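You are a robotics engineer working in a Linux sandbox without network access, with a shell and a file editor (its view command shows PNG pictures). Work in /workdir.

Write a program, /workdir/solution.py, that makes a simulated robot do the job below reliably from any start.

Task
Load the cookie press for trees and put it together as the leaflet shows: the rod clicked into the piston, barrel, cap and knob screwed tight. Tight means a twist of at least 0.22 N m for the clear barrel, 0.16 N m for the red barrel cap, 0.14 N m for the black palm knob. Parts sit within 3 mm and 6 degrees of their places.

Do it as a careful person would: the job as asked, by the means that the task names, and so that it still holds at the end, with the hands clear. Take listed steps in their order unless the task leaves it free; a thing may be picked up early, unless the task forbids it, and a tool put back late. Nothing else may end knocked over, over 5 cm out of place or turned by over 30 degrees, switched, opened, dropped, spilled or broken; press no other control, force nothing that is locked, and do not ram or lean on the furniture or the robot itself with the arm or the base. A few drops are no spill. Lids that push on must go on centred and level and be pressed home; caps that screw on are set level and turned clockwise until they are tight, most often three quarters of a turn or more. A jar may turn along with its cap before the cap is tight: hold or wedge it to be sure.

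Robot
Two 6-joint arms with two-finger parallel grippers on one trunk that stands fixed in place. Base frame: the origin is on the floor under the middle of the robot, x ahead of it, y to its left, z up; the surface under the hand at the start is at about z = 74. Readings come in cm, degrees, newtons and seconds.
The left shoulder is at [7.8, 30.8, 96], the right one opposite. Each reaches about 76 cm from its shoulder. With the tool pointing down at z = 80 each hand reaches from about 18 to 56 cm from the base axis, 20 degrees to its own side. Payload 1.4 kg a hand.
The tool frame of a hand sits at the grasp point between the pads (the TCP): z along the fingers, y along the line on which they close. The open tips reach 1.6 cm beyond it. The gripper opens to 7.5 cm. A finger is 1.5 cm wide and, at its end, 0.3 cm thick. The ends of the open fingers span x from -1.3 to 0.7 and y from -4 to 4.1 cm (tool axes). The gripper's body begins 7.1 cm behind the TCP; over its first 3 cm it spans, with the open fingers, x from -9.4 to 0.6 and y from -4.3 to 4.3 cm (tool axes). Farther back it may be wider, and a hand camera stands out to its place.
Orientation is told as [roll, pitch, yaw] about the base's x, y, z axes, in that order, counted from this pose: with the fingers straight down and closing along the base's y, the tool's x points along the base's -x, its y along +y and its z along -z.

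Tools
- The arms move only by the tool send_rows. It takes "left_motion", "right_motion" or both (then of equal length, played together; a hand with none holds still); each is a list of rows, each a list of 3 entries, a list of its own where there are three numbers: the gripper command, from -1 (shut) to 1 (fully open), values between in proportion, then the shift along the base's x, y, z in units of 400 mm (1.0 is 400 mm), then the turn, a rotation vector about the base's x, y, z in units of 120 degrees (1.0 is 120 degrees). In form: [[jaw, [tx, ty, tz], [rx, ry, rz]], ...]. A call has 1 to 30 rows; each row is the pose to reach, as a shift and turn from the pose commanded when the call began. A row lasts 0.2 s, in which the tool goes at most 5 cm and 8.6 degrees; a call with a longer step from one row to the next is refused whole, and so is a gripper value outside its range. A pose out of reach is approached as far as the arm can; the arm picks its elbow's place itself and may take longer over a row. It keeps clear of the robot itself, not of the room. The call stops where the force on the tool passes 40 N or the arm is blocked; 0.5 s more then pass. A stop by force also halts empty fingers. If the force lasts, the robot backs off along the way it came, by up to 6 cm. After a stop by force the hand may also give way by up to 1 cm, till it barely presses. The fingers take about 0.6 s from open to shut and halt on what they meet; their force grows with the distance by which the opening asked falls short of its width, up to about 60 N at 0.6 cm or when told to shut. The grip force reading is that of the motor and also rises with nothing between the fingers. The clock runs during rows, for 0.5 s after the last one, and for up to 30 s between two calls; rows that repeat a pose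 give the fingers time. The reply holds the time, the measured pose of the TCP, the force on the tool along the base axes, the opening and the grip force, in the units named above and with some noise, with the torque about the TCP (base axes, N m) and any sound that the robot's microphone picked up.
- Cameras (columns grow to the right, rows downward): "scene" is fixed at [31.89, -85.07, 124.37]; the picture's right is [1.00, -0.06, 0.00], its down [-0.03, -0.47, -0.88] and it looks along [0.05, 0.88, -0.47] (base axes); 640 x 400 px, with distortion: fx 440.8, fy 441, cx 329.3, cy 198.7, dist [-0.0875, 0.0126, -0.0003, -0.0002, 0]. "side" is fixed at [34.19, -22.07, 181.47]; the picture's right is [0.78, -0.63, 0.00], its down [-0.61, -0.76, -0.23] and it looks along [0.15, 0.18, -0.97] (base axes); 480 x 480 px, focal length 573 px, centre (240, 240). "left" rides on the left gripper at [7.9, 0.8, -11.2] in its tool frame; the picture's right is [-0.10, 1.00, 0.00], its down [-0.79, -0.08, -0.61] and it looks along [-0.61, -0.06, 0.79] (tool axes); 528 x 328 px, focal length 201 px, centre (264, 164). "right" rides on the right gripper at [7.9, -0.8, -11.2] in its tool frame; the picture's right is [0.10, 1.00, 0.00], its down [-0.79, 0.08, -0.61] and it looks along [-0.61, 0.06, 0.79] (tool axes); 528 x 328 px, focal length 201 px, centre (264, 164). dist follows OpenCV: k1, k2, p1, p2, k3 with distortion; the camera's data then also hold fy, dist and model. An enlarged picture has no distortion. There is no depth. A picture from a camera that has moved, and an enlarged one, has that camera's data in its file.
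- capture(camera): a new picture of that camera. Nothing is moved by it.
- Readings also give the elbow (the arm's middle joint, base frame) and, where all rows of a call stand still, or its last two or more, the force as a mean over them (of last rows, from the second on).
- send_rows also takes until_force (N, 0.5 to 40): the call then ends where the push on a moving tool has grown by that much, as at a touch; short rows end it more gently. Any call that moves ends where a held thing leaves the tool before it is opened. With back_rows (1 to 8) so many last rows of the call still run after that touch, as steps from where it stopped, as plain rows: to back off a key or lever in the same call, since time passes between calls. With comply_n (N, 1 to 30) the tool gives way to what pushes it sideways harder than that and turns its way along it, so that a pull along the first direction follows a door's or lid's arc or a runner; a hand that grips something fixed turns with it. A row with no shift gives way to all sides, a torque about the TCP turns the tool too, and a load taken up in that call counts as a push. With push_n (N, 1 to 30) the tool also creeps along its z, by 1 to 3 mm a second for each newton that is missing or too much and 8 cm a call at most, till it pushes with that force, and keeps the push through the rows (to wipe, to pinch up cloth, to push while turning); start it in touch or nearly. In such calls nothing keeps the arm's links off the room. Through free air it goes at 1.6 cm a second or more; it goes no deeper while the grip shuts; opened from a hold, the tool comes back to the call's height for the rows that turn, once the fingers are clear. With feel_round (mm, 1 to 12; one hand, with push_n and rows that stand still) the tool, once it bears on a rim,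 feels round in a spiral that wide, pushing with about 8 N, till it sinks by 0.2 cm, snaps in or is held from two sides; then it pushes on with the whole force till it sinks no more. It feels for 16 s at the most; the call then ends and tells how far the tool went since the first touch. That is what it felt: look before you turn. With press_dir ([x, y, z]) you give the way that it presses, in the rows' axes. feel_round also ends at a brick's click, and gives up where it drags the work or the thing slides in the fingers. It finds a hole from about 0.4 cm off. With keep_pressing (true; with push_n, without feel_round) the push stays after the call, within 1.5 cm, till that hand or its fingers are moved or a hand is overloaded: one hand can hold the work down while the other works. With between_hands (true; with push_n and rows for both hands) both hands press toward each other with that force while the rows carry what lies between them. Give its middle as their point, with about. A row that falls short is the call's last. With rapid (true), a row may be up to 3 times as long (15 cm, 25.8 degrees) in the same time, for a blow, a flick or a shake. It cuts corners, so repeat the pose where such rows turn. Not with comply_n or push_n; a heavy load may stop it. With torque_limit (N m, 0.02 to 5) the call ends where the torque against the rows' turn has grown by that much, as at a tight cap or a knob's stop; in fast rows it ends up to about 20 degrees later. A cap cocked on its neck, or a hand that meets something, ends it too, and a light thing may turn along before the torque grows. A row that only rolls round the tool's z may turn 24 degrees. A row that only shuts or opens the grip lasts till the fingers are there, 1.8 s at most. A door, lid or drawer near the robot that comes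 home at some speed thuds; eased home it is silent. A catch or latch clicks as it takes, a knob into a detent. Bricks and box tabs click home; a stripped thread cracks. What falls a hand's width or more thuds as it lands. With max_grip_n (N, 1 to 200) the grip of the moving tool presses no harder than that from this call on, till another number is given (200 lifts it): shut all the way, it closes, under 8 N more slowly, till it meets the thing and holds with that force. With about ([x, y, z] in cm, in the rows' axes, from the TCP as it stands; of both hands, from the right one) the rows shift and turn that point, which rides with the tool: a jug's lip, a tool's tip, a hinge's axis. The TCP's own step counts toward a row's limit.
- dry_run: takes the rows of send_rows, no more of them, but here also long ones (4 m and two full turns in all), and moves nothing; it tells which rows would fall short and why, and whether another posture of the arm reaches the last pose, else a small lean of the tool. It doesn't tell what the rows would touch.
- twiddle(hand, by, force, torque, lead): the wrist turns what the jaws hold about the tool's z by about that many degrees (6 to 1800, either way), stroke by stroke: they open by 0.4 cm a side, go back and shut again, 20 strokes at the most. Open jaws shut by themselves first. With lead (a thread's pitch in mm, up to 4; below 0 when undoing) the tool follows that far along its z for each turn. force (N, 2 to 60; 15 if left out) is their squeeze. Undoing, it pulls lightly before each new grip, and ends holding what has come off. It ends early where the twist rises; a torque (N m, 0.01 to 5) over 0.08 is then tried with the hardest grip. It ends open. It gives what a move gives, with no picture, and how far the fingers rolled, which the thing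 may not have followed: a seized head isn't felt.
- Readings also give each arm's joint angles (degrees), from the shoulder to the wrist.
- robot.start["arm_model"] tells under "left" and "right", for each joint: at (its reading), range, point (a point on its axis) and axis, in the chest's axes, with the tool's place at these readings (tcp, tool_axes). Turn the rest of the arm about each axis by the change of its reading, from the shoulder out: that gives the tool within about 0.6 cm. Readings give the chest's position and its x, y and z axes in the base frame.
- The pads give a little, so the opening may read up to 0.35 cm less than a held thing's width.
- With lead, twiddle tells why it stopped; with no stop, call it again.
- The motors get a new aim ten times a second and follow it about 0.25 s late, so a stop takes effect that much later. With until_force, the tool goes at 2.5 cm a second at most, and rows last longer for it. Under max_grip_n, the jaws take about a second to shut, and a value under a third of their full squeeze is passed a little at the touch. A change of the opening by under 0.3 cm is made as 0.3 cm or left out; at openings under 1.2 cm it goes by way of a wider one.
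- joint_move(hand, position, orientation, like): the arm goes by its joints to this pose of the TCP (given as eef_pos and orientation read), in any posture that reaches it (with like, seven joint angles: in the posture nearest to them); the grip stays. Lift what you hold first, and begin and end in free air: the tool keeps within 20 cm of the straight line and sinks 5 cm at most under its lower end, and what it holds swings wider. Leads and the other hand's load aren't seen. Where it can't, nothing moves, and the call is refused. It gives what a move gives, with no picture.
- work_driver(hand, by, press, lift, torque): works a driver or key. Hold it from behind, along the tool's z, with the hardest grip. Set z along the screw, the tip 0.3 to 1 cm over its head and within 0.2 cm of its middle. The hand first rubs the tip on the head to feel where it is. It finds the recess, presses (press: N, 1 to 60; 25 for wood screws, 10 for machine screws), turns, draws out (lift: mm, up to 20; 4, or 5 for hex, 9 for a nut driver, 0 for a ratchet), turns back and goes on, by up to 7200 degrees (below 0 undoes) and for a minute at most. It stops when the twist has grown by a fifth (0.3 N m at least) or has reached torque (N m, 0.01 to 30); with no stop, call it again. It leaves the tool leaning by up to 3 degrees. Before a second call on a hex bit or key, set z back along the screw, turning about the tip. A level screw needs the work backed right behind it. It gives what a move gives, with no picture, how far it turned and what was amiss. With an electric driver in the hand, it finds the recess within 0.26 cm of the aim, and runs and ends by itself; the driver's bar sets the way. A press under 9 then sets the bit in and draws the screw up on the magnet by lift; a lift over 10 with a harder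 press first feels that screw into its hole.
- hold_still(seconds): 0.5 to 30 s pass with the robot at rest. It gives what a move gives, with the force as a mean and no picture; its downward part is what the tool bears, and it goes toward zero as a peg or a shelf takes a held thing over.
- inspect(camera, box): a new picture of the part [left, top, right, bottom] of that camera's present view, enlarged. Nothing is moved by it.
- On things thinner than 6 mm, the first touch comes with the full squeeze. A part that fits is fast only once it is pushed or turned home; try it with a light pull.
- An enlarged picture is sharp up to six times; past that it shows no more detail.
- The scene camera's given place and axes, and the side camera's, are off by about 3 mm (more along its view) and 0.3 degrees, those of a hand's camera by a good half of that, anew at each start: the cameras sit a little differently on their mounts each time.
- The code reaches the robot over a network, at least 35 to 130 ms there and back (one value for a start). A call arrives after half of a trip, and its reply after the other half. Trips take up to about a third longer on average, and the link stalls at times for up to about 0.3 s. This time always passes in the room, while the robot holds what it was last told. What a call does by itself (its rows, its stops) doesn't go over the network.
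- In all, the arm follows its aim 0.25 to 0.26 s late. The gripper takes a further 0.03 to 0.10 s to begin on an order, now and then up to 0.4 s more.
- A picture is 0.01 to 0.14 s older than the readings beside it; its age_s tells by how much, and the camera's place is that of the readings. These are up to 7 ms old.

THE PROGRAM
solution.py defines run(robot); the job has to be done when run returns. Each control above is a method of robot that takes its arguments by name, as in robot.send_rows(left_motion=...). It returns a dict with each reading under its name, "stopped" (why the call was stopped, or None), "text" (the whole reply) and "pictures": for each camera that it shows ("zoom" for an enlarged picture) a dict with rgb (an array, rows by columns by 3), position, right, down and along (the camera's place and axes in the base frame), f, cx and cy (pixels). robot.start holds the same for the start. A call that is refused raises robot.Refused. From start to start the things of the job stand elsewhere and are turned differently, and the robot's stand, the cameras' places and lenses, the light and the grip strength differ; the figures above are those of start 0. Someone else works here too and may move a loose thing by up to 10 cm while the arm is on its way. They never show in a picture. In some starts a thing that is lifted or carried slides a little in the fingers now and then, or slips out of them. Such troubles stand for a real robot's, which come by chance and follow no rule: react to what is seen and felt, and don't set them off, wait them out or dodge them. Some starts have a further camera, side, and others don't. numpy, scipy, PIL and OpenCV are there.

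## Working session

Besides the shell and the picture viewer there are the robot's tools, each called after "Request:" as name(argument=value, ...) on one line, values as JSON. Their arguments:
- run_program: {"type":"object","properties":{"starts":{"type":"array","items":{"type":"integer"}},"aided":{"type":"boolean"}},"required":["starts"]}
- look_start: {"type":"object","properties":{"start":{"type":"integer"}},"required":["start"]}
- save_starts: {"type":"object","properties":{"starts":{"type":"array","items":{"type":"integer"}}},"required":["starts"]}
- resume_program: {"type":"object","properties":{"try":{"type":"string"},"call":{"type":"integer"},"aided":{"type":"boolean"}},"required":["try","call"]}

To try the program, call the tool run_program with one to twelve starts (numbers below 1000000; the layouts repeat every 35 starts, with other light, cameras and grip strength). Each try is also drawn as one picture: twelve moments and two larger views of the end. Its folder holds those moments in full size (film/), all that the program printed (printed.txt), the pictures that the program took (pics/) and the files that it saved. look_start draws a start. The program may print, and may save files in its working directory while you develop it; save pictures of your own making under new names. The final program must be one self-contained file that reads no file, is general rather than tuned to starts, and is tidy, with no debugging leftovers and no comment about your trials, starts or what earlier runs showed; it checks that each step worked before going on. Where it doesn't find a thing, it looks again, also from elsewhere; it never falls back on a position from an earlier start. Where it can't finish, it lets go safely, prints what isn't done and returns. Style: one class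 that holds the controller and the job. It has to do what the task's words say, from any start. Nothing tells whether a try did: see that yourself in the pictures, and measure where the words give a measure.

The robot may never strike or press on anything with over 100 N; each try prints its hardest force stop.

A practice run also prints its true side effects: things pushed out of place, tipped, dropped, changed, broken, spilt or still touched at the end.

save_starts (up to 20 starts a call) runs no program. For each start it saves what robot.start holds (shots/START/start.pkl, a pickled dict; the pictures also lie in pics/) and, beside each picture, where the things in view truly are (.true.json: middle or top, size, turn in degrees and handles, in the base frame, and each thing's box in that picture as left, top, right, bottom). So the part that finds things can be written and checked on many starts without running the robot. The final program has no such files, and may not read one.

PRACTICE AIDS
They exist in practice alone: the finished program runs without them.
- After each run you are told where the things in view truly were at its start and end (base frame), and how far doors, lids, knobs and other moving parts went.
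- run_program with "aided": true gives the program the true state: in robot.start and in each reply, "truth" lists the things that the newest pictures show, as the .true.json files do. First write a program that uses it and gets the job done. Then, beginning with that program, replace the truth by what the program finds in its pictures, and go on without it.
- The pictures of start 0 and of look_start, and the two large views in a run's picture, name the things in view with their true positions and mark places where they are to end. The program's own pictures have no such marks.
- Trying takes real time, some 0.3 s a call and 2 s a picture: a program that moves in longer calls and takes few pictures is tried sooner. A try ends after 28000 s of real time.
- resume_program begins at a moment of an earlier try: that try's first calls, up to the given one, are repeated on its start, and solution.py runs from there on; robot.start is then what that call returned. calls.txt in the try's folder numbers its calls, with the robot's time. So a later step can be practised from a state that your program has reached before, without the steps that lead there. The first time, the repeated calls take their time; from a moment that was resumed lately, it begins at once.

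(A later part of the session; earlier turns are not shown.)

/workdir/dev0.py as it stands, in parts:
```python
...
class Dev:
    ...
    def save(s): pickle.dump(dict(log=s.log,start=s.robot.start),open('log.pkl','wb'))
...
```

View /workdir/runs/038_start22/film.png

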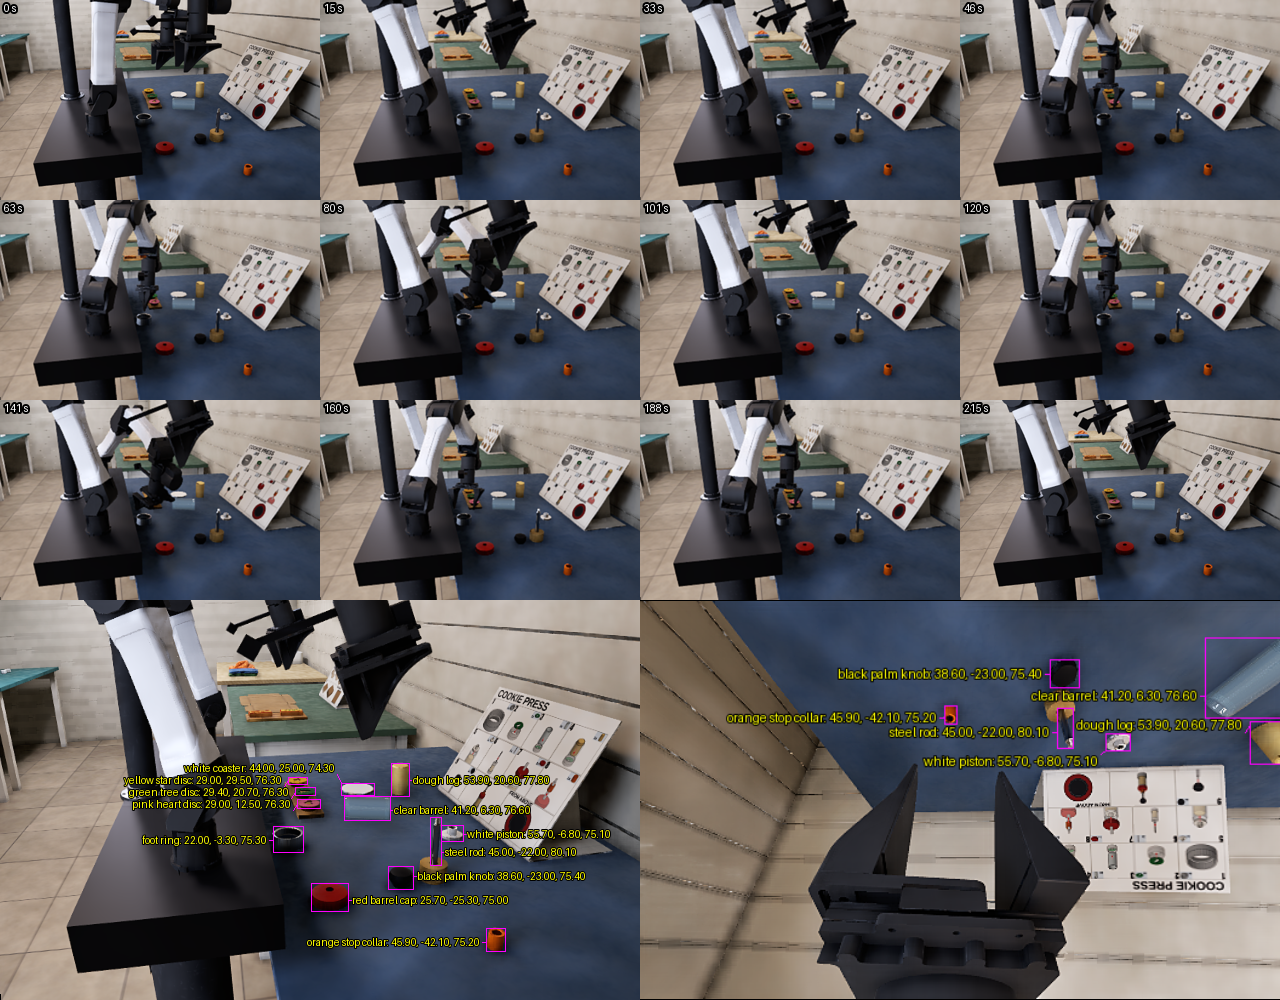

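View /workdir/runs/038_start30/film.png

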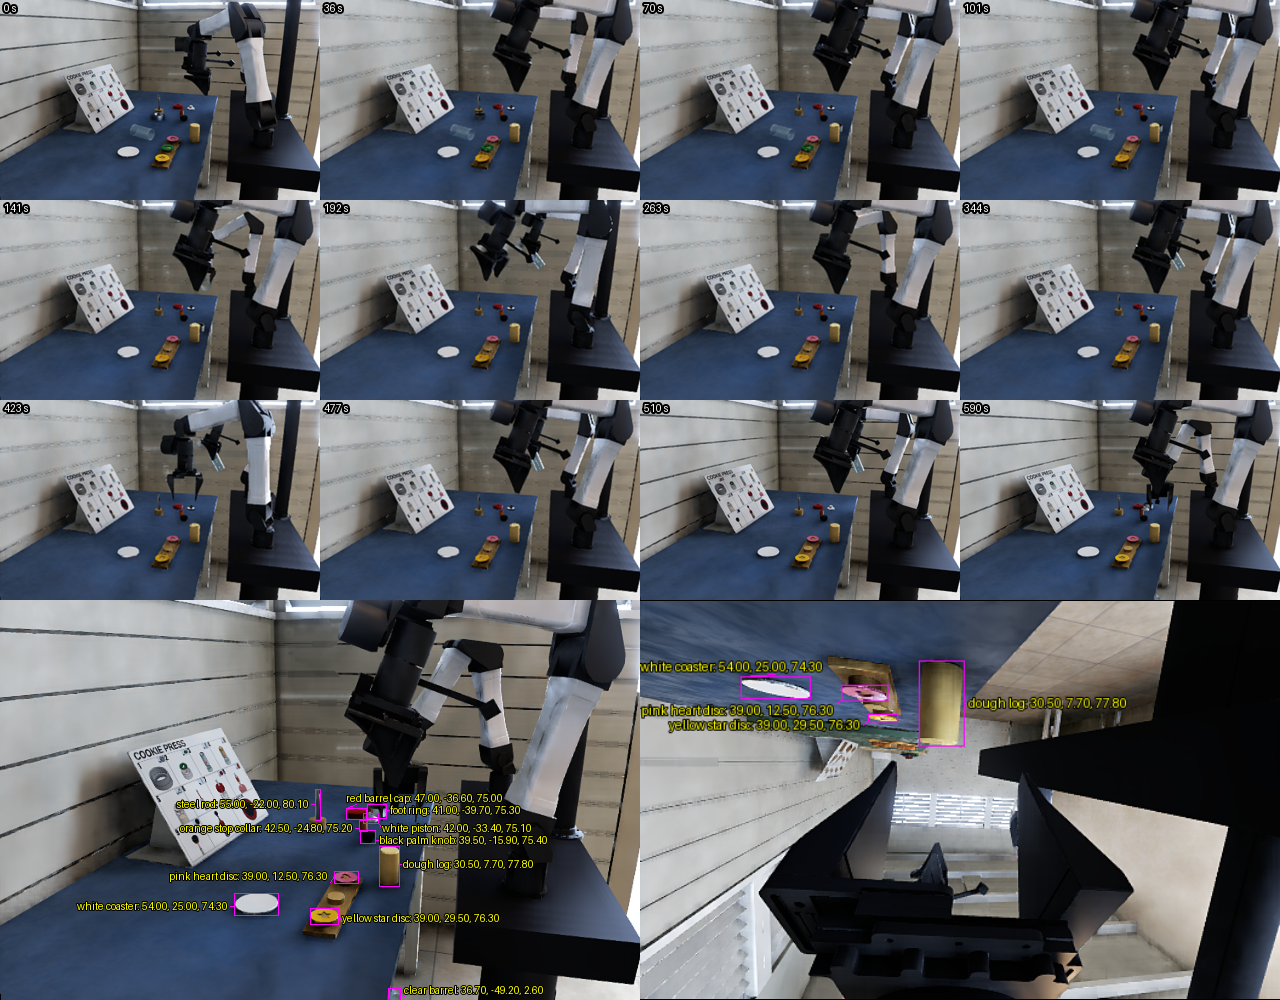

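```bash
cd /workdir; cat src/p3_space.py src/p5a_route.py
```

```text
# ---------------------------------------------------------------- room to move

def hand_spheres(opening):
    """Spheres (x, y, z, radius) that fill the gripper, in the tool's frame."""
    spheres = [(x, y, -8.3, 1.3) for x in (-8.2, -5.6, -3.2, -0.6) for y in (-4, -2, 0, 2, 4)]
    spheres += [(x, y, -6.3, 0.9) for x in (-8.5, -0.2) for y in (-2.4, -1.2, 0, 1.2, 2.4)]
    spheres += [(-4.4, 0, z, 3.3) for z in (-11.5, -14, -16.6, -19)]
    spheres += [(x, 0, -12, 1) for x in (0, 2, 4, 6)] + [(8.9, y, -12.3, 1.8) for y in (-0.8, 0.8)]
    for z in (1.45, 0.8, 0, -1, -2, -3, -4, -5, -6.5):
        back = np.interp(z, [-5, -4, -2, 0, TIP], [-9.5, -6.8, -3.8, -2, -0.5])
        r = np.interp(z, [-5, TIP], [1.1, 0.15])
        for x in np.linspace(back + r, 0.7 - r, int(2 - back / 1.4)):
            spheres += [(x, side * (opening / 2 + r), z, r) for side in (1, -1)]
    return np.array(spheres)


def grounding(p, R, opening):
    """How far tool poses are raised to keep the fingertips just off the table."""
    corners = np.array([(x, side * opening / 2, TIP) for x in (-0.5, 0.7) for side in (1, -1)])
    return np.clip(TABLE_Z + 0.15 - p[..., 2] - (R[..., 2, :] @ corners.T).min(-1), 0, 0.9)


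def body_spheres(shape, pose):
    """Small spheres all round a body."""
    rim = (shape.radius - 0.3) * heading(np.arange(10) * np.pi / 5)
    heights = np.linspace(0.15, shape.height - 0.15, int(2 + shape.height / 2))
    points = (rim + heights[:, None, None] * UP).reshape(-1, 3)
    return np.c_[points @ pose[1].T + pose[0], np.full(len(points), 0.3)]


def arm_spheres(arm, angles, carried):
    """Centres and radii of the spheres on the tool and along the links, for many joint readings."""
    chain = linkage(arm, angles + joint_errors(arm, angles)[0])
    _, shoulder, elbow, knuckle, wrist, _ = np.moveaxis(chain.points, -2, 0)
    links = [a + share * (b - a) for a, b, count in ((elbow, knuckle, 6), (elbow, shoulder, 2))
             for share in np.linspace(0.4 if count == 2 else 0, 0.6 if count == 2 else 1, count)]
    links += [wrist + 6.5 * chain.axes[:, 4]]
    centres = np.concatenate([chain.p[:, None] + carried[:, :3] @ chain.R.transpose(0, 2, 1),
                              np.stack(links, 1)], 1)
    centres = (centres - arm.foot) @ turn(arm.error[21:]).T + arm.foot + arm.error[18:21]
    return centres, np.r_[carried[:, 3], [4.3] * len(links)]


def gaps_to(spheres, centres, radii):
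    """The least gap between the spheres of an arm that stands and each of many sets of spheres."""
    apart, nearest = cKDTree(spheres[0][0]).query(centres, distance_upper_bound=14)
    return (apart - np.r_[spheres[1], 0][nearest] - radii).min(1)


def box(centre, axes, half):
    return Record(centre=np.array(centre, float), axes=axes, half=np.array(half, float))


def bulk(shape, pose):
    return box(middle(shape, pose), pose[1], shape.half)


def distance(solid, points):
    """Signed distance from a box, or from a cylinder if it has only two half sizes."""
    local = abs((points - solid.centre) @ solid.axes)
    if len(solid.half) == 2:
        local = np.stack([np.hypot(local[..., 0], local[..., 1]), local[..., 2]], -1)
    over = local - solid.half
    return np.sqrt((np.maximum(over, 0) ** 2).sum(-1)) + np.minimum(over.max(-1), 0)


TRUNK = [box([0, 0, 83.2], np.eye(3), [16, 43, 6.3]), box([0, 0, 90], np.eye(3), [7, 7, 70])]
PEDESTALS = [box([6, y, 96], np.eye(3), [6.5, 7]) for y in (-30, 30)]
TRUNK_BLOCK = slab((0, -13.5, 13.5, -40, 40), (89.5, -13.5, 13.5, -40, 40))


def other_hand(hand):
    return HANDS[1 - HANDS.index(hand)]


def station(hand, x, y, z, yaw, tilt):
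    """A tool pose, given for the left hand with its angles in degrees, and mirrored for the right."""
    side = 1 if hand == "left" else -1
    return np.array([x, side * y, z], float), turn(side * yaw * DEG * UP) @ turn([0, -tilt * DEG, 0]) @ TOOL_DOWN


HOME = (26, 38, 106, 10, 20)
LOOKOUTS = [(27, 26, 100, -10, 0), (36, 24, 106, -15, 30), (36, 10, 104, -20, 16), (42, 36, 100, 10, 12),
            (32, 22, 98, -80, 0)]


def gripped(height, depth, tilt):
    """A part's pose in the tool's frame. Its axis at this height lies so deep beyond the TCP, and
    the tool leans from straight down that axis by the tilt, in degrees, camera side down."""
    R = TOOL_DOWN @ turn([0, tilt * DEG, 0])
    return depth * UP - height * R[:, 2], R


def holds(height, depth, *tilts):
    return [gripped(height, depth, tilt) for tilt in tilts]


def spun(pose, grip, angles):
    """Tool poses for a grip, given in a part's frame, turned by these angles about its axis."""
    spins = pose[1] @ turn(np.outer(angles, UP))
    return pose[0] + spins @ grip[0], spins @ grip[1]


SPINS = np.arange(-180, 180, 7.5) * DEG


def best(plans):
    return max((plan for plan in plans if plan.merit > -np.inf), key=lambda plan: plan.merit, default=None)


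def widest_arc(free, doors):
    """The widest unbroken run of free spins that has a door, which is a spin with a merit."""
    labels = ndimage.label(free)[0]
    runs = [labels == label for label in set(labels[free & (doors > -np.inf)])]
    return best(Record(merit=np.ptp(SPINS[run]), arc=SPINS[run][[0, -1]], door=SPINS[run][doors[run].argmax()])
                for run in runs if np.ptp(SPINS[run]) > 35 * DEG)


# ---------------------------------------------------------------- what goes where

def fitting(guide, entry, seat, width, squeeze, good, spare=(), rim=None, two_way=False):
    """A part goes in along the axis of its guide, meets it with its foot at the entry height and
    comes to rest at the seat. It is so wide where it is held. With the good holds it can be
    fitted, with the spare ones only moved; the fingers have to stay above the rim."""
    return Record(guide=guide, entry=entry, seat=seat, width=width, squeeze=squeeze, good=good,
                  spare=good + list(spare), rim=rim, two_way=two_way)


FITS = {
    "ring": fitting(None, 0, 0, 5.9, 30, holds(1.8, 0.6, 0, 15, 30, -15), holds(2.2, 0.6, 42)),
    "disc": fitting("ring", 2.6, 1.2, 5.0, 20, holds(0.15, 1.3, 0) + holds(0.15, 1.1, 15, 30),
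                    holds(0.15, 1.0, 42), rim=2.6, two_way=True),
    "barrel": fitting("ring", 2.6, 2.1, 5.05, 35, holds(7.5, 0.3, 60, 45, 70),
                      holds(7.5, 0.3, -45, -60) + holds(5, 0.3, 90) + holds(2.5, 0.3, 120, 135, -120),
                      two_way=True),
    "dough": fitting("barrel", 10, 0, 4.1, 3, holds(6.2, 1.6, 0, 15) + holds(6.6, 1, 30, 45, -45),
                     holds(3.8, 0.5, 60, 90, -60, -90), rim=10, two_way=True),
    "piston": fitting("barrel", 10, 7.6, 1.9, 25, holds(1, 1.6, 0) + holds(1.3, 1.3, 15, 30),
                      holds(1.6, 1.1, 42), rim=9.4),
    "rod": fitting("piston", 2.2, 0.8, 1.1, 60,
                   holds(8, 0.5, 0, 15, 30, -20) + holds(8, 1.2, 45, 60, -60)),
    "cap": fitting("rod", 11, 1.0, 5.9, 40, holds(0.55, 1.5, -13), holds(0.9, 1.1, 0, 15, 30, 42)),
    "collar": fitting("rod", 11, 2.5, 2.1, 20,
                      holds(1.2, 1.4, 0, -15) + holds(1.4, 1.2, 15, 30) + holds(1.2, 1.1, 55, -55),
                      holds(1.5, 1, 42), rim=5.4, two_way=True),
    "knob": fitting("rod", 11, 10.5, 4.05, 40, holds(1.9, 0.8, 15, 0, 30), holds(1.9, 0.7, 42)),
}


def thread(base, seat, pitch, turns, hold, twist, steadied, steadying, hoists):
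    """A part screws down to the seat on its base, and is tight when the wrist feels this twist, in
    N m. For that the other hand steadies a part lower down with one of the holds given, for which
    the stack is hoisted by one of the pairs of a rise and a pull towards the turning arm."""
    return Record(base=base, seat=seat, pitch=pitch, turns=turns, grip=invert(hold), twist=twist,
                  steadied=steadied, steadying=steadying, hoists=hoists)


BY_THE_RING = "ring", holds(1.4, 0.7, -68, -78), [(rise, pull) for rise in (7.5, 9.5, 12) for pull in (0, 5, 10)]
THREADS = {
    "barrel": thread("ring", 1.5, 0.2, 3.1, gripped(9, 0, 0), 0.38, *BY_THE_RING),
    "cap": thread("barrel", 8.8, 0.2, 3, gripped(0.55, 1.5, -13), 0.3, *BY_THE_RING),
    "knob": thread("rod", 9.82, 0.13, 5.9, gripped(1.9, 0.8, 15), 0.18,
                   "rod", holds(7, 0.9, -72, -65, -80), [(0, 0)]),
}

    # ---- keeping clear

    def carried(self, hand, opening=None):
        """The spheres of a gripper and of what it holds, in the tool's frame."""
        back = invert(self.pose(hand))
        load = [body_spheres(SHAPES[name], compose(back, self.pose(name))) for name in self.stack(hand)]
        return np.vstack([hand_spheres(self.arms[hand].opening if opening is None else opening)] + load)

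    def clearance(self, hand, path, carried, ignore=()):
        """The least gap that the arm leaves to its surroundings at each of these joint readings."""
        centres, radii = arm_spheres(self.arms[hand], path, carried)
        gaps = np.minimum(2 * (centres[..., 2] - radii - TABLE_Z), 6)
        solids = [bulk(SHAPES[name], self.pose(name)) for name in self.parts()
                  if name not in ignore and self.root(name) != hand]
        for solid in solids + TRUNK + PEDESTALS:
            reach = np.linalg.norm(solid.half) + 5 + radii
            near = np.square(centres - solid.centre).sum(-1) < reach ** 2
            near[:, len(carried):] &= not any(solid is pedestal for pedestal in PEDESTALS)
            gaps[near] = np.minimum(gaps[near], distance(solid, centres[near]) - radii[near.nonzero()[1]])
        other = other_hand(hand)
        if other in ignore:
            return gaps.min(1)
        spheres = arm_spheres(self.arms[other], self.arms[other].angles[None],
                              hand_spheres(self.arms[other].opening))
        return np.minimum(gaps.min(1), gaps_to(spheres, centres, radii))

    def leeway(self, hand, angles, spare):
        """How far joint readings stay from the ends of their ranges and of the reach, in degrees."""
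        low, high = self.arms[hand].limits.T
        return np.minimum(np.minimum(angles - low, high - angles).min(-1) / DEG, 6 * (spare - 0.4))

    def route(self, hand, goal):
        """The joint readings on a short way to the goal that keeps well clear of everything."""
        arm, start = self.arms[hand], self.pose(hand)
        low, high = arm.limits.T + [[3 * DEG], [-3 * DEG]]
        low[2] = 15 * DEG
        carried, end = self.carried(hand), self.line(hand, goal, goal, 1)[0]
        best = None
        for lift, inward in ((None, 0), (0, 0), (4, 0), (8, 0), (13, 0), (19, 0), (6, 8), (13, 8),
                             (20, 8), (13, 16), (24, 16)):
            stops = [arm.angles, end]
            if lift is not None:
                height = max(start[0][2], goal[0][2]) + lift
                tops = [shifted(pose, (height - pose[0][2]) * UP
                                + inward * unit((arm.foot - pose[0]) * [1, 1, 0]))
                        for pose in (start, goal)]
                over = np.vstack([self.line(hand, start, tops[0], 4)[1:],
                                  self.line(hand, tops[1], goal, 4)[:-1]])
                stops[1:1] = np.clip(over, low, high)
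            path = np.vstack([np.linspace(a, b, int(abs(b - a).max() / (2.5 * DEG)) + 1, endpoint=False)
                              for a, b in zip(stops, stops[1:])] + [end])
            gaps = self.clearance(hand, path, carried)
            gone = np.r_[0, np.cumsum(np.linalg.norm(np.diff(linkage(arm, path).p, axis=0), axis=1))]
            wanted = np.minimum(np.minimum(gaps[0] + gone / 4, gaps[-1] + (gone[-1] - gone) / 4), 3)
            lack = np.maximum(wanted - gaps, 0).max()
            cost = gone[-1] + 40 * lack + 1000 * (gaps.min() < min(0.5, gaps[0] - 0.1, gaps[-1] - 0.1))
            if best is None or cost < best[0]:
                best = cost, path
            if lack < 0.05:
                break
        if best[0] > 1000:
            raise Trouble(f"the {hand} arm finds no free way")
        return best[1]

    def travel(self, hand, goal):
        arm = self.arms[hand]
        if not self.follow(hand, self.route(hand, goal), 3.5 if arm.held else 4.7):
            raise Trouble(f"the {hand} arm was stopped on its way")
        if abs(arm.aim - arm.angles).max() > DEG:
            arm.aim = arm.angles

    def park(self, hand):
        """Takes an idle hand out of the way, to its own side."""
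        home = station(hand, *HOME)
        if np.linalg.norm(self.pose(hand)[0] - home[0]) > 4:
            self.travel(hand, home)

    def retreat(self, hand):
        """Backs a hand away from whatever is round its fingers."""
        p, R = self.pose(hand)
        if R[2, 2] > -0.6 and not self.arms[hand].held and self.gap_at(p) < 1 and p[2] > TABLE_Z + 5:
            return self.shift(hand, -7 * R[:, 2])
        spheres = self.carried(hand)
        lowest = p[2] + (spheres[:, :3] @ R[2] - spheres[:, 3]).min()
        near = [bulk(SHAPES[name], self.pose(name)) for name in self.parts()
                if self.root(name) != hand and not SHAPES[name].flat]
        tops = [solid.centre[2] + solid.half[0] * np.hypot(*solid.axes[:2, 2]) + solid.half[1] * abs(solid.axes[2, 2])
                for solid in near if np.linalg.norm((solid.centre - p)[:2]) < 6]
        rise = max(tops + [TABLE_Z + 2]) + 2 - lowest
        return rise < 0.5 or self.shift(hand, rise * UP)
```

```bash
cd /workdir; cat src/p4_core.py
```

```text
# ---------------------------------------------------------------- the controller and the job

class CookiePress:
    """Finds the parts, keeps track of them and puts the press together with both arms."""

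    def __init__(self, robot):
        self.robot = robot
        self.cov = np.zeros((0, 0))
        self.table = np.zeros(GRID.shape[:2], bool)
        self.fallen, self.last_seen = set(), {}
        self.unproven = {}  # things that have been seen from one place only, and that place
        self.random, self.variety = np.random.default_rng(0), 0  # to plan otherwise after a failure
        self.barrel_top = np.zeros(3)  # the way its upper end points, once that has been felt
        self.site, self.turns_left = None, {}
        self.arms, self.frames = {}, {}
        for hand in HANDS:
            arm = arm_geometry(robot.start["arm_model"][hand], robot.start["chest position"])
            arm.error, arm.slot = ARM_TYPICAL.copy(), self.new_slot(ARM_SPREAD)
            arm.angles, arm.jaw, arm.held = None, 1.0, None
            self.arms[hand] = arm
        self.note(robot.start)
        for arm in self.arms.values():
            arm.aim = arm.angles
        for camera, picture in robot.start["pictures"].items():
            view = as_view(picture)
            if camera in HANDS:
                mount = compose(invert(self.arms[camera].read), view.pose)
                self.add(camera + " camera", camera, mount, [0.18] * 3 + [0.2 * DEG] * 3)
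            else:
                self.add(camera + " camera", None, view.pose, [0.4] * 3 + [0.3 * DEG] * 3)
            frame = self.frames[camera + " camera"]
            frame.mount, frame.view = frame.pose, view

    # ---- the filter

    def new_slot(self, spread):
        size = len(self.cov)
        self.cov = np.pad(self.cov, (0, len(spread)))
        self.cov[size:, size:] = np.diag(np.square(spread))
        return slice(size, len(self.cov))

    def add(self, name, parent, pose, spread):
        """Starts to track a frame afresh; its pose and spread are given in its parent's frame."""
        slot = self.frames[name].slot if name in self.frames else self.new_slot(spread)
        self.cov[slot], self.cov[:, slot] = 0, 0
        self.frames[name] = Record(parent=parent, pose=pose, slot=slot, shape=SHAPES.get(name))
        self.loosen(name, spread)

    def forget(self, name):
        """Stops tracking a thing."""
        self.attach(name, None)
        self.frames[name].shape = None

    def lose(self, name):
        """A thing is no longer where it was thought to be, but it is likely to be near."""
        if name not in self.unproven:
            self.last_seen[name] = self.pose(name)[0]
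        self.forget(name)

    def loosen(self, name, spread):
        slot = self.frames[name].slot
        self.cov[slot, slot] += np.diag(np.square(spread))

    def locate(self, name):
        """A frame's pose in the room, and how small changes of the filter's state move it."""
        jacobian = np.zeros((6, len(self.cov)))
        if name is None:
            return (np.zeros(3), np.eye(3)), jacobian
        if name in HANDS:
            arm = self.arms[name]
            pose, jacobian[:, arm.slot] = true_tool(arm, arm.angles)
            return pose, jacobian
        frame = self.frames[name]
        base, jacobian = self.locate(frame.parent)
        pose = compose(base, frame.pose)
        jacobian = lever(pose[0] - base[0]) @ jacobian
        jacobian[:, frame.slot] += both(base[1])
        return pose, jacobian

    def pose(self, name):
        return self.locate(name)[0]

    def root(self, name):
        """The part at the bottom of a part's stack, or the hand that holds that stack."""
        parent = self.frames[name].parent if name in self.frames else None
        return self.root(parent) if parent else name

    def bottom(self, name):
        """The part at the bottom of a part's stack."""
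        parent = self.frames[name].parent
        return self.bottom(parent) if parent in SHAPES else name

    def relation(self, name, other):
        """How the filter's state moves a frame against another one, in the room's axes."""
        (pose, jacobian), (base, base_jacobian) = self.locate(name), self.locate(other)
        return jacobian - lever(pose[0] - base[0]) @ base_jacobian

    def attach(self, name, parent):
        """From now on the frame moves with this parent."""
        frame, base = self.frames[name], self.pose(parent)
        change = np.eye(len(self.cov))
        change[frame.slot] = both(base[1].T) @ self.relation(name, parent)
        frame.pose, frame.parent = compose(invert(base), self.pose(name)), parent
        self.cov = change @ self.cov @ change.T

    def correct(self, rows, values, noise):
        """Takes in the measurement that rows times the state's error comes to these values."""
        gain = np.linalg.solve(rows @ self.cov @ rows.T + noise, rows @ self.cov).T
        self.cov = self.cov - gain @ rows @ self.cov
        self.cov = (self.cov + self.cov.T) / 2
        change = gain @ values
        for arm in self.arms.values():
            arm.error += change[arm.slot]
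        for frame in self.frames.values():
            frame.pose = nudged(frame.pose, change[frame.slot])

    def note(self, reply):
        """Keeps a reply's readings; the play in an arm that has moved is partly new."""
        self.reading = reply
        for hand, arm in self.arms.items():
            R = Rotation.from_euler("xyz", reply[hand + "_orientation"], degrees=True).as_matrix()
            arm.read = np.array(reply[hand + "_eef_pos"], float), R @ TOOL_DOWN
            arm.opening = reply[hand + "_gripper_width"]
            arm.force = np.array(reply[hand + "_contact_force"], float)
            arm.torque = np.array(reply[hand + "_wrist_torque"], float)
            angles, before = solve_joints(arm, *arm.read)[0], arm.angles
            moved = 0 if before is None else abs(angles - before).max()
            if moved > 0.15 * DEG:
                play = arm.slot.start + np.arange(12, 18)
                kept = 0.92 * np.exp(-moved / (20 * DEG))
                arm.error[12:18] *= kept
                self.cov[play] *= kept
                self.cov[:, play] *= kept
                self.cov[play, play] += (1 - kept ** 2) * PLAY ** 2
            arm.angles = angles

    # ---- looking

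    def parts(self):
        """The things whose places are known."""
        return [name for name, frame in self.frames.items() if frame.shape
                and (self.root(name) in HANDS or self.frames[self.root(name)].shape)]

    def stack(self, name):
        """A part and all that is joined to it."""
        return [other for other in self.parts() if self.root(other) == self.root(name)]

    def hidden(self, eye, points, name):
        """Which points other parts or the robot hide from the eye."""
        covered = pierced(TRUNK_BLOCK, points, eye)
        for other in self.parts():
            if other != name:
                p, R = self.pose(other)
                covered |= blocked(SHAPES[other], (points - p) @ R, (eye - p) @ R)
        for hand, arm in self.arms.items():
            p, R = self.pose(hand)
            local, local_eye = (points - p) @ R, (eye - p) @ R
            covered |= pierced(PALM, local, local_eye) | pierced(WRIST, local, local_eye)
            for mirror in ([1, 1, 1], [1, -1, 1]):
                inner = [0, arm.opening / 2, 0]
                covered |= pierced(FINGER, local * mirror - inner, local_eye * mirror - inner)
            joints = linkage(arm, arm.angles).points
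            covered |= grazed(np.linspace(joints[:4], joints[1:5], 7).reshape(-1, 3), 4.5, points, eye)
        return covered

    def snap(self, camera, window=None):
        """A new picture, whole or of a window, placed where its camera truly is."""
        if window is None:
            picture = self.robot.capture(camera=camera)["pictures"][camera]
        else:
            picture = self.robot.inspect(camera=camera, box=window)["pictures"]["zoom"]
        view = as_view(picture)
        view.camera = camera + " camera"
        if camera in HANDS:
            read = compose(view.pose, invert(self.frames[view.camera].mount))
            self.arms[camera].angles = solve_joints(self.arms[camera], *read)[0]
        view.pose = self.pose(view.camera)
        return view

    def close_up(self, camera, name):
        """An enlarged picture of a part, or None if the camera can't see enough of it."""
        view, pose = self.frames[camera + " camera"].view, self.pose(name)
        view.pose = self.pose(camera + " camera")
        edges = visible_outline(view, SHAPES[name], pose,
                                lambda points: self.hidden(view.pose[0], points, name), 120)
        if edges.share < 0.35:
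            return None
        relation, model = self.relation(name, camera + " camera"), edge_model(view, edges, pose)
        motion = model.motion[..., :6] @ relation
        margin = 2 + 2.5 * np.sqrt(dot(motion @ self.cov, motion).mean(0))
        offsets = model.pixels - view.centre
        pixels = view.centre + offsets * (1 + view.bulge * dot(offsets, offsets)[:, None] / view.f ** 2)
        low, high = pixels.min(0) - margin, pixels.max(0) + margin
        extra = np.maximum(view.size / 6 - (high - low), 0) / 2
        window = np.r_[np.maximum(low - extra, 0), np.minimum(high + extra, view.size)]
        return self.snap(camera, [int(round(edge)) for edge in window])

    def fit(self, view, name):
        """How well a thing fits a picture near its expected place; None if it is out of sight."""
        view.pose, relation = self.pose(view.camera), self.relation(name, view.camera)
        return fit_outline(view, SHAPES[name], self.pose(name), relation @ self.cov @ relation.T,
                           lambda points: self.hidden(view.pose[0], points, name))

    def measure(self, view, name):
        """Corrects the filter by a thing in a picture. False if the picture does not show it
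        where it should, None if it is out of sight."""
        fit = self.fit(view, name)
        if fit is None:
            return None
        if fit.support < 0.43 + fit.surprise / 100 + fit.doubt / 20 or name == "disc" and fit.match < 0.2:
            return False
        eye, root = view.pose[0], self.root(name)
        rows, values, noise = as_measurement(fit, self.pose(name)[0] - eye)
        self.correct(rows @ self.relation(name, view.camera), values, noise)
        if np.linalg.norm(self.unproven.get(root, eye) - eye) > 5:
            del self.unproven[root]
        return True

    def look(self, camera, name):
        view = self.close_up(camera, name)
        return view and self.measure(view, name)

    # ---- moving

    def play(self, hand, poses, start, **options):
        """Sends tool poses, as the arm reads them, as rows counted from the start pose.
        False if the arm is stopped or falls short."""
        arm = self.arms[hand]
        while poses:
            rows = []
            for p, R in poses[:30]:
                shift, spin = (p - start[0]) / 40, turn_vector(R @ start[1].T) / (120 * DEG)
                if np.linalg.norm(spin) > 1.4:
                    break
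                rows.append([float(arm.jaw), shift.tolist(), spin.tolist()])
            self.note(self.robot.send_rows(**{hand + "_motion": rows}, **options))
            done = self.mind_aim(hand, [start] + poses[:len(rows)])
            self.mind_load(hand)
            if not done:
                return False
            start, poses = poses[len(rows) - 1], poses[len(rows):]
        return True

    def mind_aim(self, hand, poses):
        """Keeps account of where the arm is told to be. False if it has not got through the poses."""
        arm, start, end = self.arms[hand], poses[0], poses[-1]
        short = re.search(r"out of reach.*?row (\d+).*?short by ([\d.]+) cm", self.reading["text"])
        if short:
            before, end = poses[int(short[1]) - 1:int(short[1]) + 1]
            end = blend(end, before, min(float(short[2]) / np.linalg.norm(end[0] - before[0] + 1e-6), 1))
        told = linkage(arm, arm.aim)
        arm.aim = solve_joints(arm, told.p + end[0] - start[0], end[1] @ start[1].T @ told.R)[0]
        if self.reading["stopped"]:
            arm.aim = arm.angles
        give = pressing(arm, arm.angles, -UP) - arm.angles
        if (arm.aim - arm.angles) @ (give / GIVE) / (give @ (give / GIVE)) > arm.force[2] + 12:
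            arm.aim = arm.angles + arm.force[2] * give  # an overload has made the robot give up its push
        return not (short or self.reading["stopped"])

    def mind_load(self, hand):
        """Notices when a part has left the fingers."""
        arm = self.arms[hand]
        if arm.held and self.reading["stopped"]:
            self.note(self.robot.hold_still(seconds=1))
        if arm.held and arm.opening < 0.75 * arm.width:
            name, arm.held = arm.held, None
            self.lose(name)
            self.fallen.add(name)
            raise Trouble(f"the {name} slipped out of the {hand} hand")

    def follow(self, hand, path, pace, **options):
        """Goes through closely spaced joint readings by about pace cm a row. False if stopped."""
        arm = self.arms[hand]
        chain = linkage(arm, path)
        start = chain.p[0], chain.R[0]
        turns = np.linalg.norm(turn_vector(chain.R[1:] @ chain.R[:-1].transpose(0, 2, 1)), axis=1)
        steps = np.maximum(np.linalg.norm(np.diff(chain.p, axis=0), axis=1) / pace, turns / (7.5 * DEG))
        progress = np.r_[0, np.cumsum(steps + 1e-9)]
        rows = np.arange(int(progress[-1] + 2.5))
        speed = np.minimum(np.minimum(rows + 1, rows[::-1] + 1) / 2.2, 1)
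        marks = np.cumsum(speed) / speed.sum() * progress[-1]
        chain = linkage(arm, np.stack([np.interp(marks, progress, a) for a in path.T], 1))
        return self.play(hand, list(zip(chain.p, chain.R)), start, **options)

    def line(self, hand, start, goal, count=12):
        """Joint readings along the straight way between two true poses."""
        p, R = zip(*(blend(start, goal, share) for share in np.linspace(0, 1, count)))
        return within_reach(self.arms[hand], np.array(p), np.array(R))

    def glide(self, hand, goal, pace=2.0, **options):
        return self.follow(hand, self.line(hand, self.pose(hand), goal), pace, **options)

    def shift(self, hand, by, pace=2.0, **options):
        return self.glide(hand, shifted(self.pose(hand), by), pace, **options)

    def settle(self, hand, goal, tolerance, vertical=0.4):
        """Works against the joints' friction till the tool is at the goal, or above it if it bears
        on something. Its height counts less."""
        for _ in range(10):
            miss = goal[0] - self.pose(hand)[0]
            if self.arms[hand].force[2] > 5:
                goal = shifted(goal, (0.1 - miss[2]) * UP)
                self.relax(hand)
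            elif np.linalg.norm(miss * [1, 1, vertical]) < tolerance:
                break
            self.glide(hand, goal)

    def relax(self, hand):
        """Takes back whatever the arm has been told beyond the place where it is."""
        arm = self.arms[hand]
        if arm.force[2] > 12:
            self.play(hand, [arm.read], arm.read)
        for limit in (0.8, 1.5, 1.5):
            before, slack = arm.angles, arm.angles - arm.aim
            if abs(slack).max() > limit * DEG:
                self.follow(hand, np.linspace(arm.aim, before, 6), 2.5)
                if (arm.angles - before) @ slack > 0.7 * slack @ slack:
                    arm.aim = arm.angles  # the arm has come along, so it was not pressing

    def push(self, hand, force):
        """Presses straight down with about this force until the hand is relaxed."""
        arm = self.arms[hand]
        return self.follow(hand, np.linspace(arm.aim, pressing(arm, arm.angles, -force * UP), 6), 1.5)

    def set_jaw(self, hand, opening, force=None):
        """Opens or shuts the fingers where the hand stands."""
        arm = self.arms[hand]
        arm.jaw = 2 * min(opening, FULL_OPENING) / FULL_OPENING - 1
        self.play(hand, [arm.read] * 2, arm.read, **({"max_grip_n": force} if force else {}))
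```

```bash
cd /workdir; cat mont.py; cat res.py; cat t9.py; awk '$2>125 && $2<200' runs/038_start30/calls.txt | awk '{printf "%s:%s:%s ", $1,$2,substr($4,1,4)}'; echo; ls runs/038_start30/pics | grep png | awk -F_ '$1>135 && $1<215' | tr '\n' ' '
```

```text
import sys
from PIL import Image, ImageDraw
def mont(files,out,cols=2,scale=1.0,label=True):
    ims=[Image.open(f).convert('RGB') for f in files]
    ims=[i.resize((int(i.width*scale),int(i.height*scale)),Image.LANCZOS) for i in ims]
    w=max(i.width for i in ims);h=max(i.height for i in ims)
    rows=(len(ims)+cols-1)//cols
    M=Image.new('RGB',(w*cols,h*rows))
    for k,i in enumerate(ims):
        if label: ImageDraw.Draw(i).text((3,3),'/'.join(files[k].split('/')[-3::2]),fill=(255,255,0))
        M.paste(i,((k%cols)*w,(k//cols)*h))
    M.save(out)
if __name__=='__main__':
    mont(sys.argv[4:],sys.argv[1],int(sys.argv[2]),float(sys.argv[3]))
import sys
run,k,until=sys.argv[1:4]; extra=sys.argv[4] if len(sys.argv)>4 else ''
open('/workdir/solution.py','w').write('''import sys; sys.path.insert(0,'/workdir')
from dev import *
def run(robot):
    s=Job.resume(robot,'/workdir/runs/%s/ck_%s.pkl'); s.until=%s
    for k,v in dict(unproven={},random=np.random.default_rng(0),variety=0,site=s.pose('ring')[0] if 'ring' in s.frames else None).items(): s.__dict__.setdefault(k,v)
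    %s
    s.main()
'''%(run,k,until,extra))
import re
print(re.search(r'CHECKPOINT %s call \d+'%k,open('/workdir/runs/%s/log.txt'%run).read())[0])
from dev import *
import json,glob
class Fake:
    Refused=RuntimeError
    def __init__(s,k):
        s.start=pickle.load(open('/workdir/shots/%d/start.pkl'%k,'rb')); T={}
        for f in glob.glob('/workdir/shots/%d/pics/*.true.json'%k):
            j=json.load(open(f))
            for t in (j if isinstance(j,list) else j['things']): T[t['name']]=t
        s.start['truth']=list(T.values())
def world(k):
    os.makedirs('/tmp/w',exist_ok=True); os.chdir('/tmp/w'); s=Dev(Fake(k)); s.from_truth()
    for c,R in s.hints('rack')[:1] if k!=3 else [(np.array([39,41,74.3]),turn(UP*np.pi/2))]: s.rest('rack',c-.3*UP,R,.1)
    P=np.array([s.pose(n)[0] for n in s.parts()]); s.table[:]=GRID[...,0]>min(P[:,0].min()-5,29)
    for h in HANDS: s.arms[h].angles=joint_readings(s.arms[h],*station(h,*HOME))[0]
    return s
if __name__=='__main__':
  for k in eval(sys.argv[1]):
    s=world(k); out=[]; t=time.time()
    site=s.free_spots('ring',1)[0]
    def how(name,goal):
        if name not in s.parts(): return name+'?'
        fit=FITS[name]; plan=s.choose(name,s.pose(name),fit.good,[goal])
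        if plan: return '' if plan.merit>3.5 else '%s:%s%.1f'%(name,plan.hand[0],plan.merit)
        spots=[(q,3,[]) for q in s.layovers(name) if s.onward(name,q,goal)>-np.inf]
        plan=s.choose(name,s.pose(name),fit.spare,spots[:6])
        return '%s:VIA%s'%(name,plan.hand[0]) if plan else name.upper()+':NONE%s'%s.pose(name)[0][:2].round()
    out.append(how('ring',((site,np.eye(3)),3,[]))); s.rest('ring',site,np.eye(3),.1)
    for name in ('disc','barrel','dough','piston','rod','cap','collar','knob'):
        fit=FITS[name]; depth=fit.seat if fit.rim is None else max(fit.seat,fit.rim-SHAPES[name].height+1)
        out.append(how(name,((s.on_axis(fit.guide,depth),np.eye(3)),fit.entry+2.5-depth,[p for p in s.stack('ring') if p!='rod'])))
        s.join(name,*((THREADS[name].base,THREADS[name].seat) if name in THREADS else (fit.guide,fit.seat)),.05)
        if name in THREADS:
            p=best(p for h in HANDS for p in s.turning_plans(h,name)); out.append('%s%.0f/%.0f^%d'%(p.hand[0],np.ptp(p.arc)/DEG,np.ptp(p.last)/DEG,p.hoist[2])+("<%.0f"%np.hypot(*p.hoist[:2]) if p.hoist[0] else "")+('(%.1f)'%p.merit) if p else name+':NOTURN')
    print(k,'%.0fs'%(time.time()-t),site[:2],*[o for o in out if o],flush=True)
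106:125.1:insp 107:125.3:insp 108:126.8:send 109:128.4:send 110:129.6:send 111:129.8:insp 112:130.0:insp 113:130.2:insp 114:130.4:insp 115:131.7:send 116:133.2:send 117:133.3:capt 118:141.3:send 119:143.1:send 120:143.2:insp 121:144.8:send 122:145.1:insp 123:146.6:send 124:147.9:send 125:149.6:send 126:149.7:insp 127:151.0:send 128:156.5:send 129:157.9:send 130:158.1:capt 131:158.7:insp 132:159.0:insp 133:160.5:send 134:160.6:insp 135:162.2:send 136:163.9:send 137:165.5:send 138:165.6:insp 139:170.7:send 140:170.8:insp 141:171.0:insp 142:171.2:insp 143:171.4:insp 144:172.6:send 145:173.6:send 146:173.7:capt 147:174.7:capt 148:175.6:insp 149:175.9:insp 150:176.2:capt 151:177.6:insp 152:177.9:insp 153:181.9:send 154:182.1:capt 155:183.7:insp 156:184.2:insp 157:186.2:send 158:186.4:capt 159:188.2:insp 160:188.5:insp 161:190.4:send 162:190.6:capt 163:191.8:insp 164:193.6:send 165:193.7:capt 166:197.1:send 167:197.2:capt 168:198.1:insp 169:198.3:insp 
136_scene.png 140_zoom.png 142_zoom.png 147_zoom.png 152_right.png 153_zoom.png 154_zoom.png 156_zoom.png 160_zoom.png 163_zoom.png 164_zoom.png 165_zoom.png 166_zoom.png 169_left.png 170_right.png 171_zoom.png 172_zoom.png 173_scene.png 174_zoom.png 175_zoom.png 177_scene.png 178_zoom.png 179_zoom.png 181_left.png 182_zoom.png 183_zoom.png 185_left.png 186_zoom.png 189_left.png 191_left.png 192_zoom.png 193_zoom.png 196_left.png 197_zoom.png 198_zoom.png 201_right.png 202_zoom.png 203_zoom.png 206_right.png 207_zoom.png 208_zoom.png 210_right.png 211_zoom.png 212_zoom.png 214_right.png 
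```

```bash
cd /workdir; P=runs/038_start30/pics; ls $P | grep png | awk -F_ '$1>100 && $1<=135' | tr '\n' ' '; python - <<'E'
import glob,json
from mont import mont
fs=[f for f in sorted(glob.glob('/workdir/runs/038_start30/pics/*.png')) if 112<=int(f.split('/')[-1][:3])<=172]
print(len(fs))
from PIL import Image,ImageDraw
W,H=260,200; cols=7; M=Image.new('RGB',(W*cols,H*((len(fs)+cols-1)//cols)))
for k,f in enumerate(fs):
    i=Image.open(f).convert('RGB'); i.thumbnail((W,H)); ImageDraw.Draw(i).text((3,3),f.split('/')[-1][:-4],fill=(255,255,0)); M.paste(i,((k%cols)*W,(k//cols)*H))
M.save('/workdir/v/m.png')
E
```

```text
101_right.png 102_zoom.png 103_zoom.png 105_zoom.png 111_zoom.png 114_zoom.png 115_zoom.png 116_zoom.png 118_zoom.png 119_zoom.png 120_zoom.png 122_zoom.png 123_zoom.png 124_zoom.png 125_zoom.png 130_zoom.png 131_zoom.png 132_zoom.png 133_zoom.png 31
```

View /workdir/v/m.png

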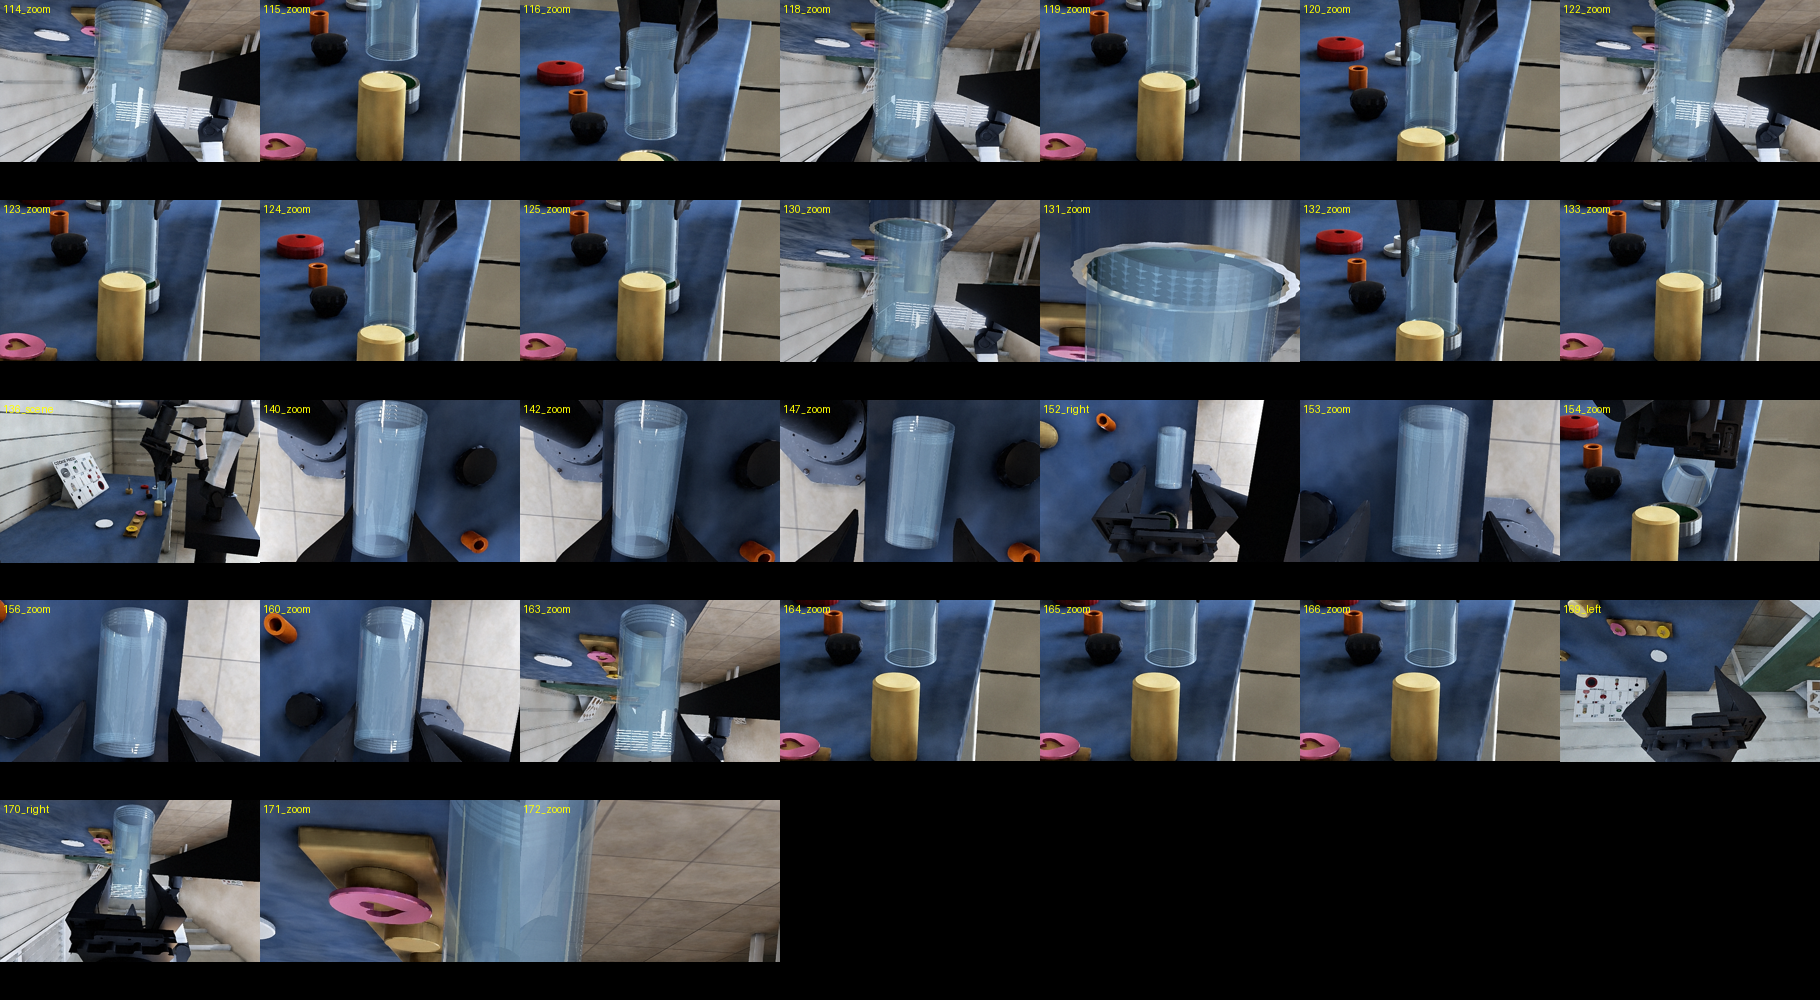

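```bash
cd /workdir; ls runs/038_start30/film; python - <<'E'
from PIL import Image,ImageDraw
import glob
R='/workdir/runs/038_start30/'
fs=[R+'pics/136_scene.png',R+'pics/173_scene.png',R+'pics/177_scene.png']+sorted(glob.glob(R+'film/*'))[5:8]
M=Image.new('RGB',(3*600,2*520))
for k,f in enumerate(fs):
    i=Image.open(f).convert('RGB'); print(i.size); i=i.crop((280,20,580,280)).resize((600,520),Image.LANCZOS); ImageDraw.Draw(i).text((3,3),f.split('/')[-1][:-4],fill=(255,255,0)); M.paste(i,((k%3)*600,(k//3)*520))
M.save('/workdir/v/m.png')
E
```

```text
00_0s.png
01_36s.png
02_70s.png
03_101s.png
04_141s.png
05_192s.png
06_263s.png
07_344s.png
08_423s.png
09_477s.png
10_510s.png
11_590s.png
(640, 400)
(640, 400)
(640, 400)
(640, 400)
(640, 400)
(640, 400)
```

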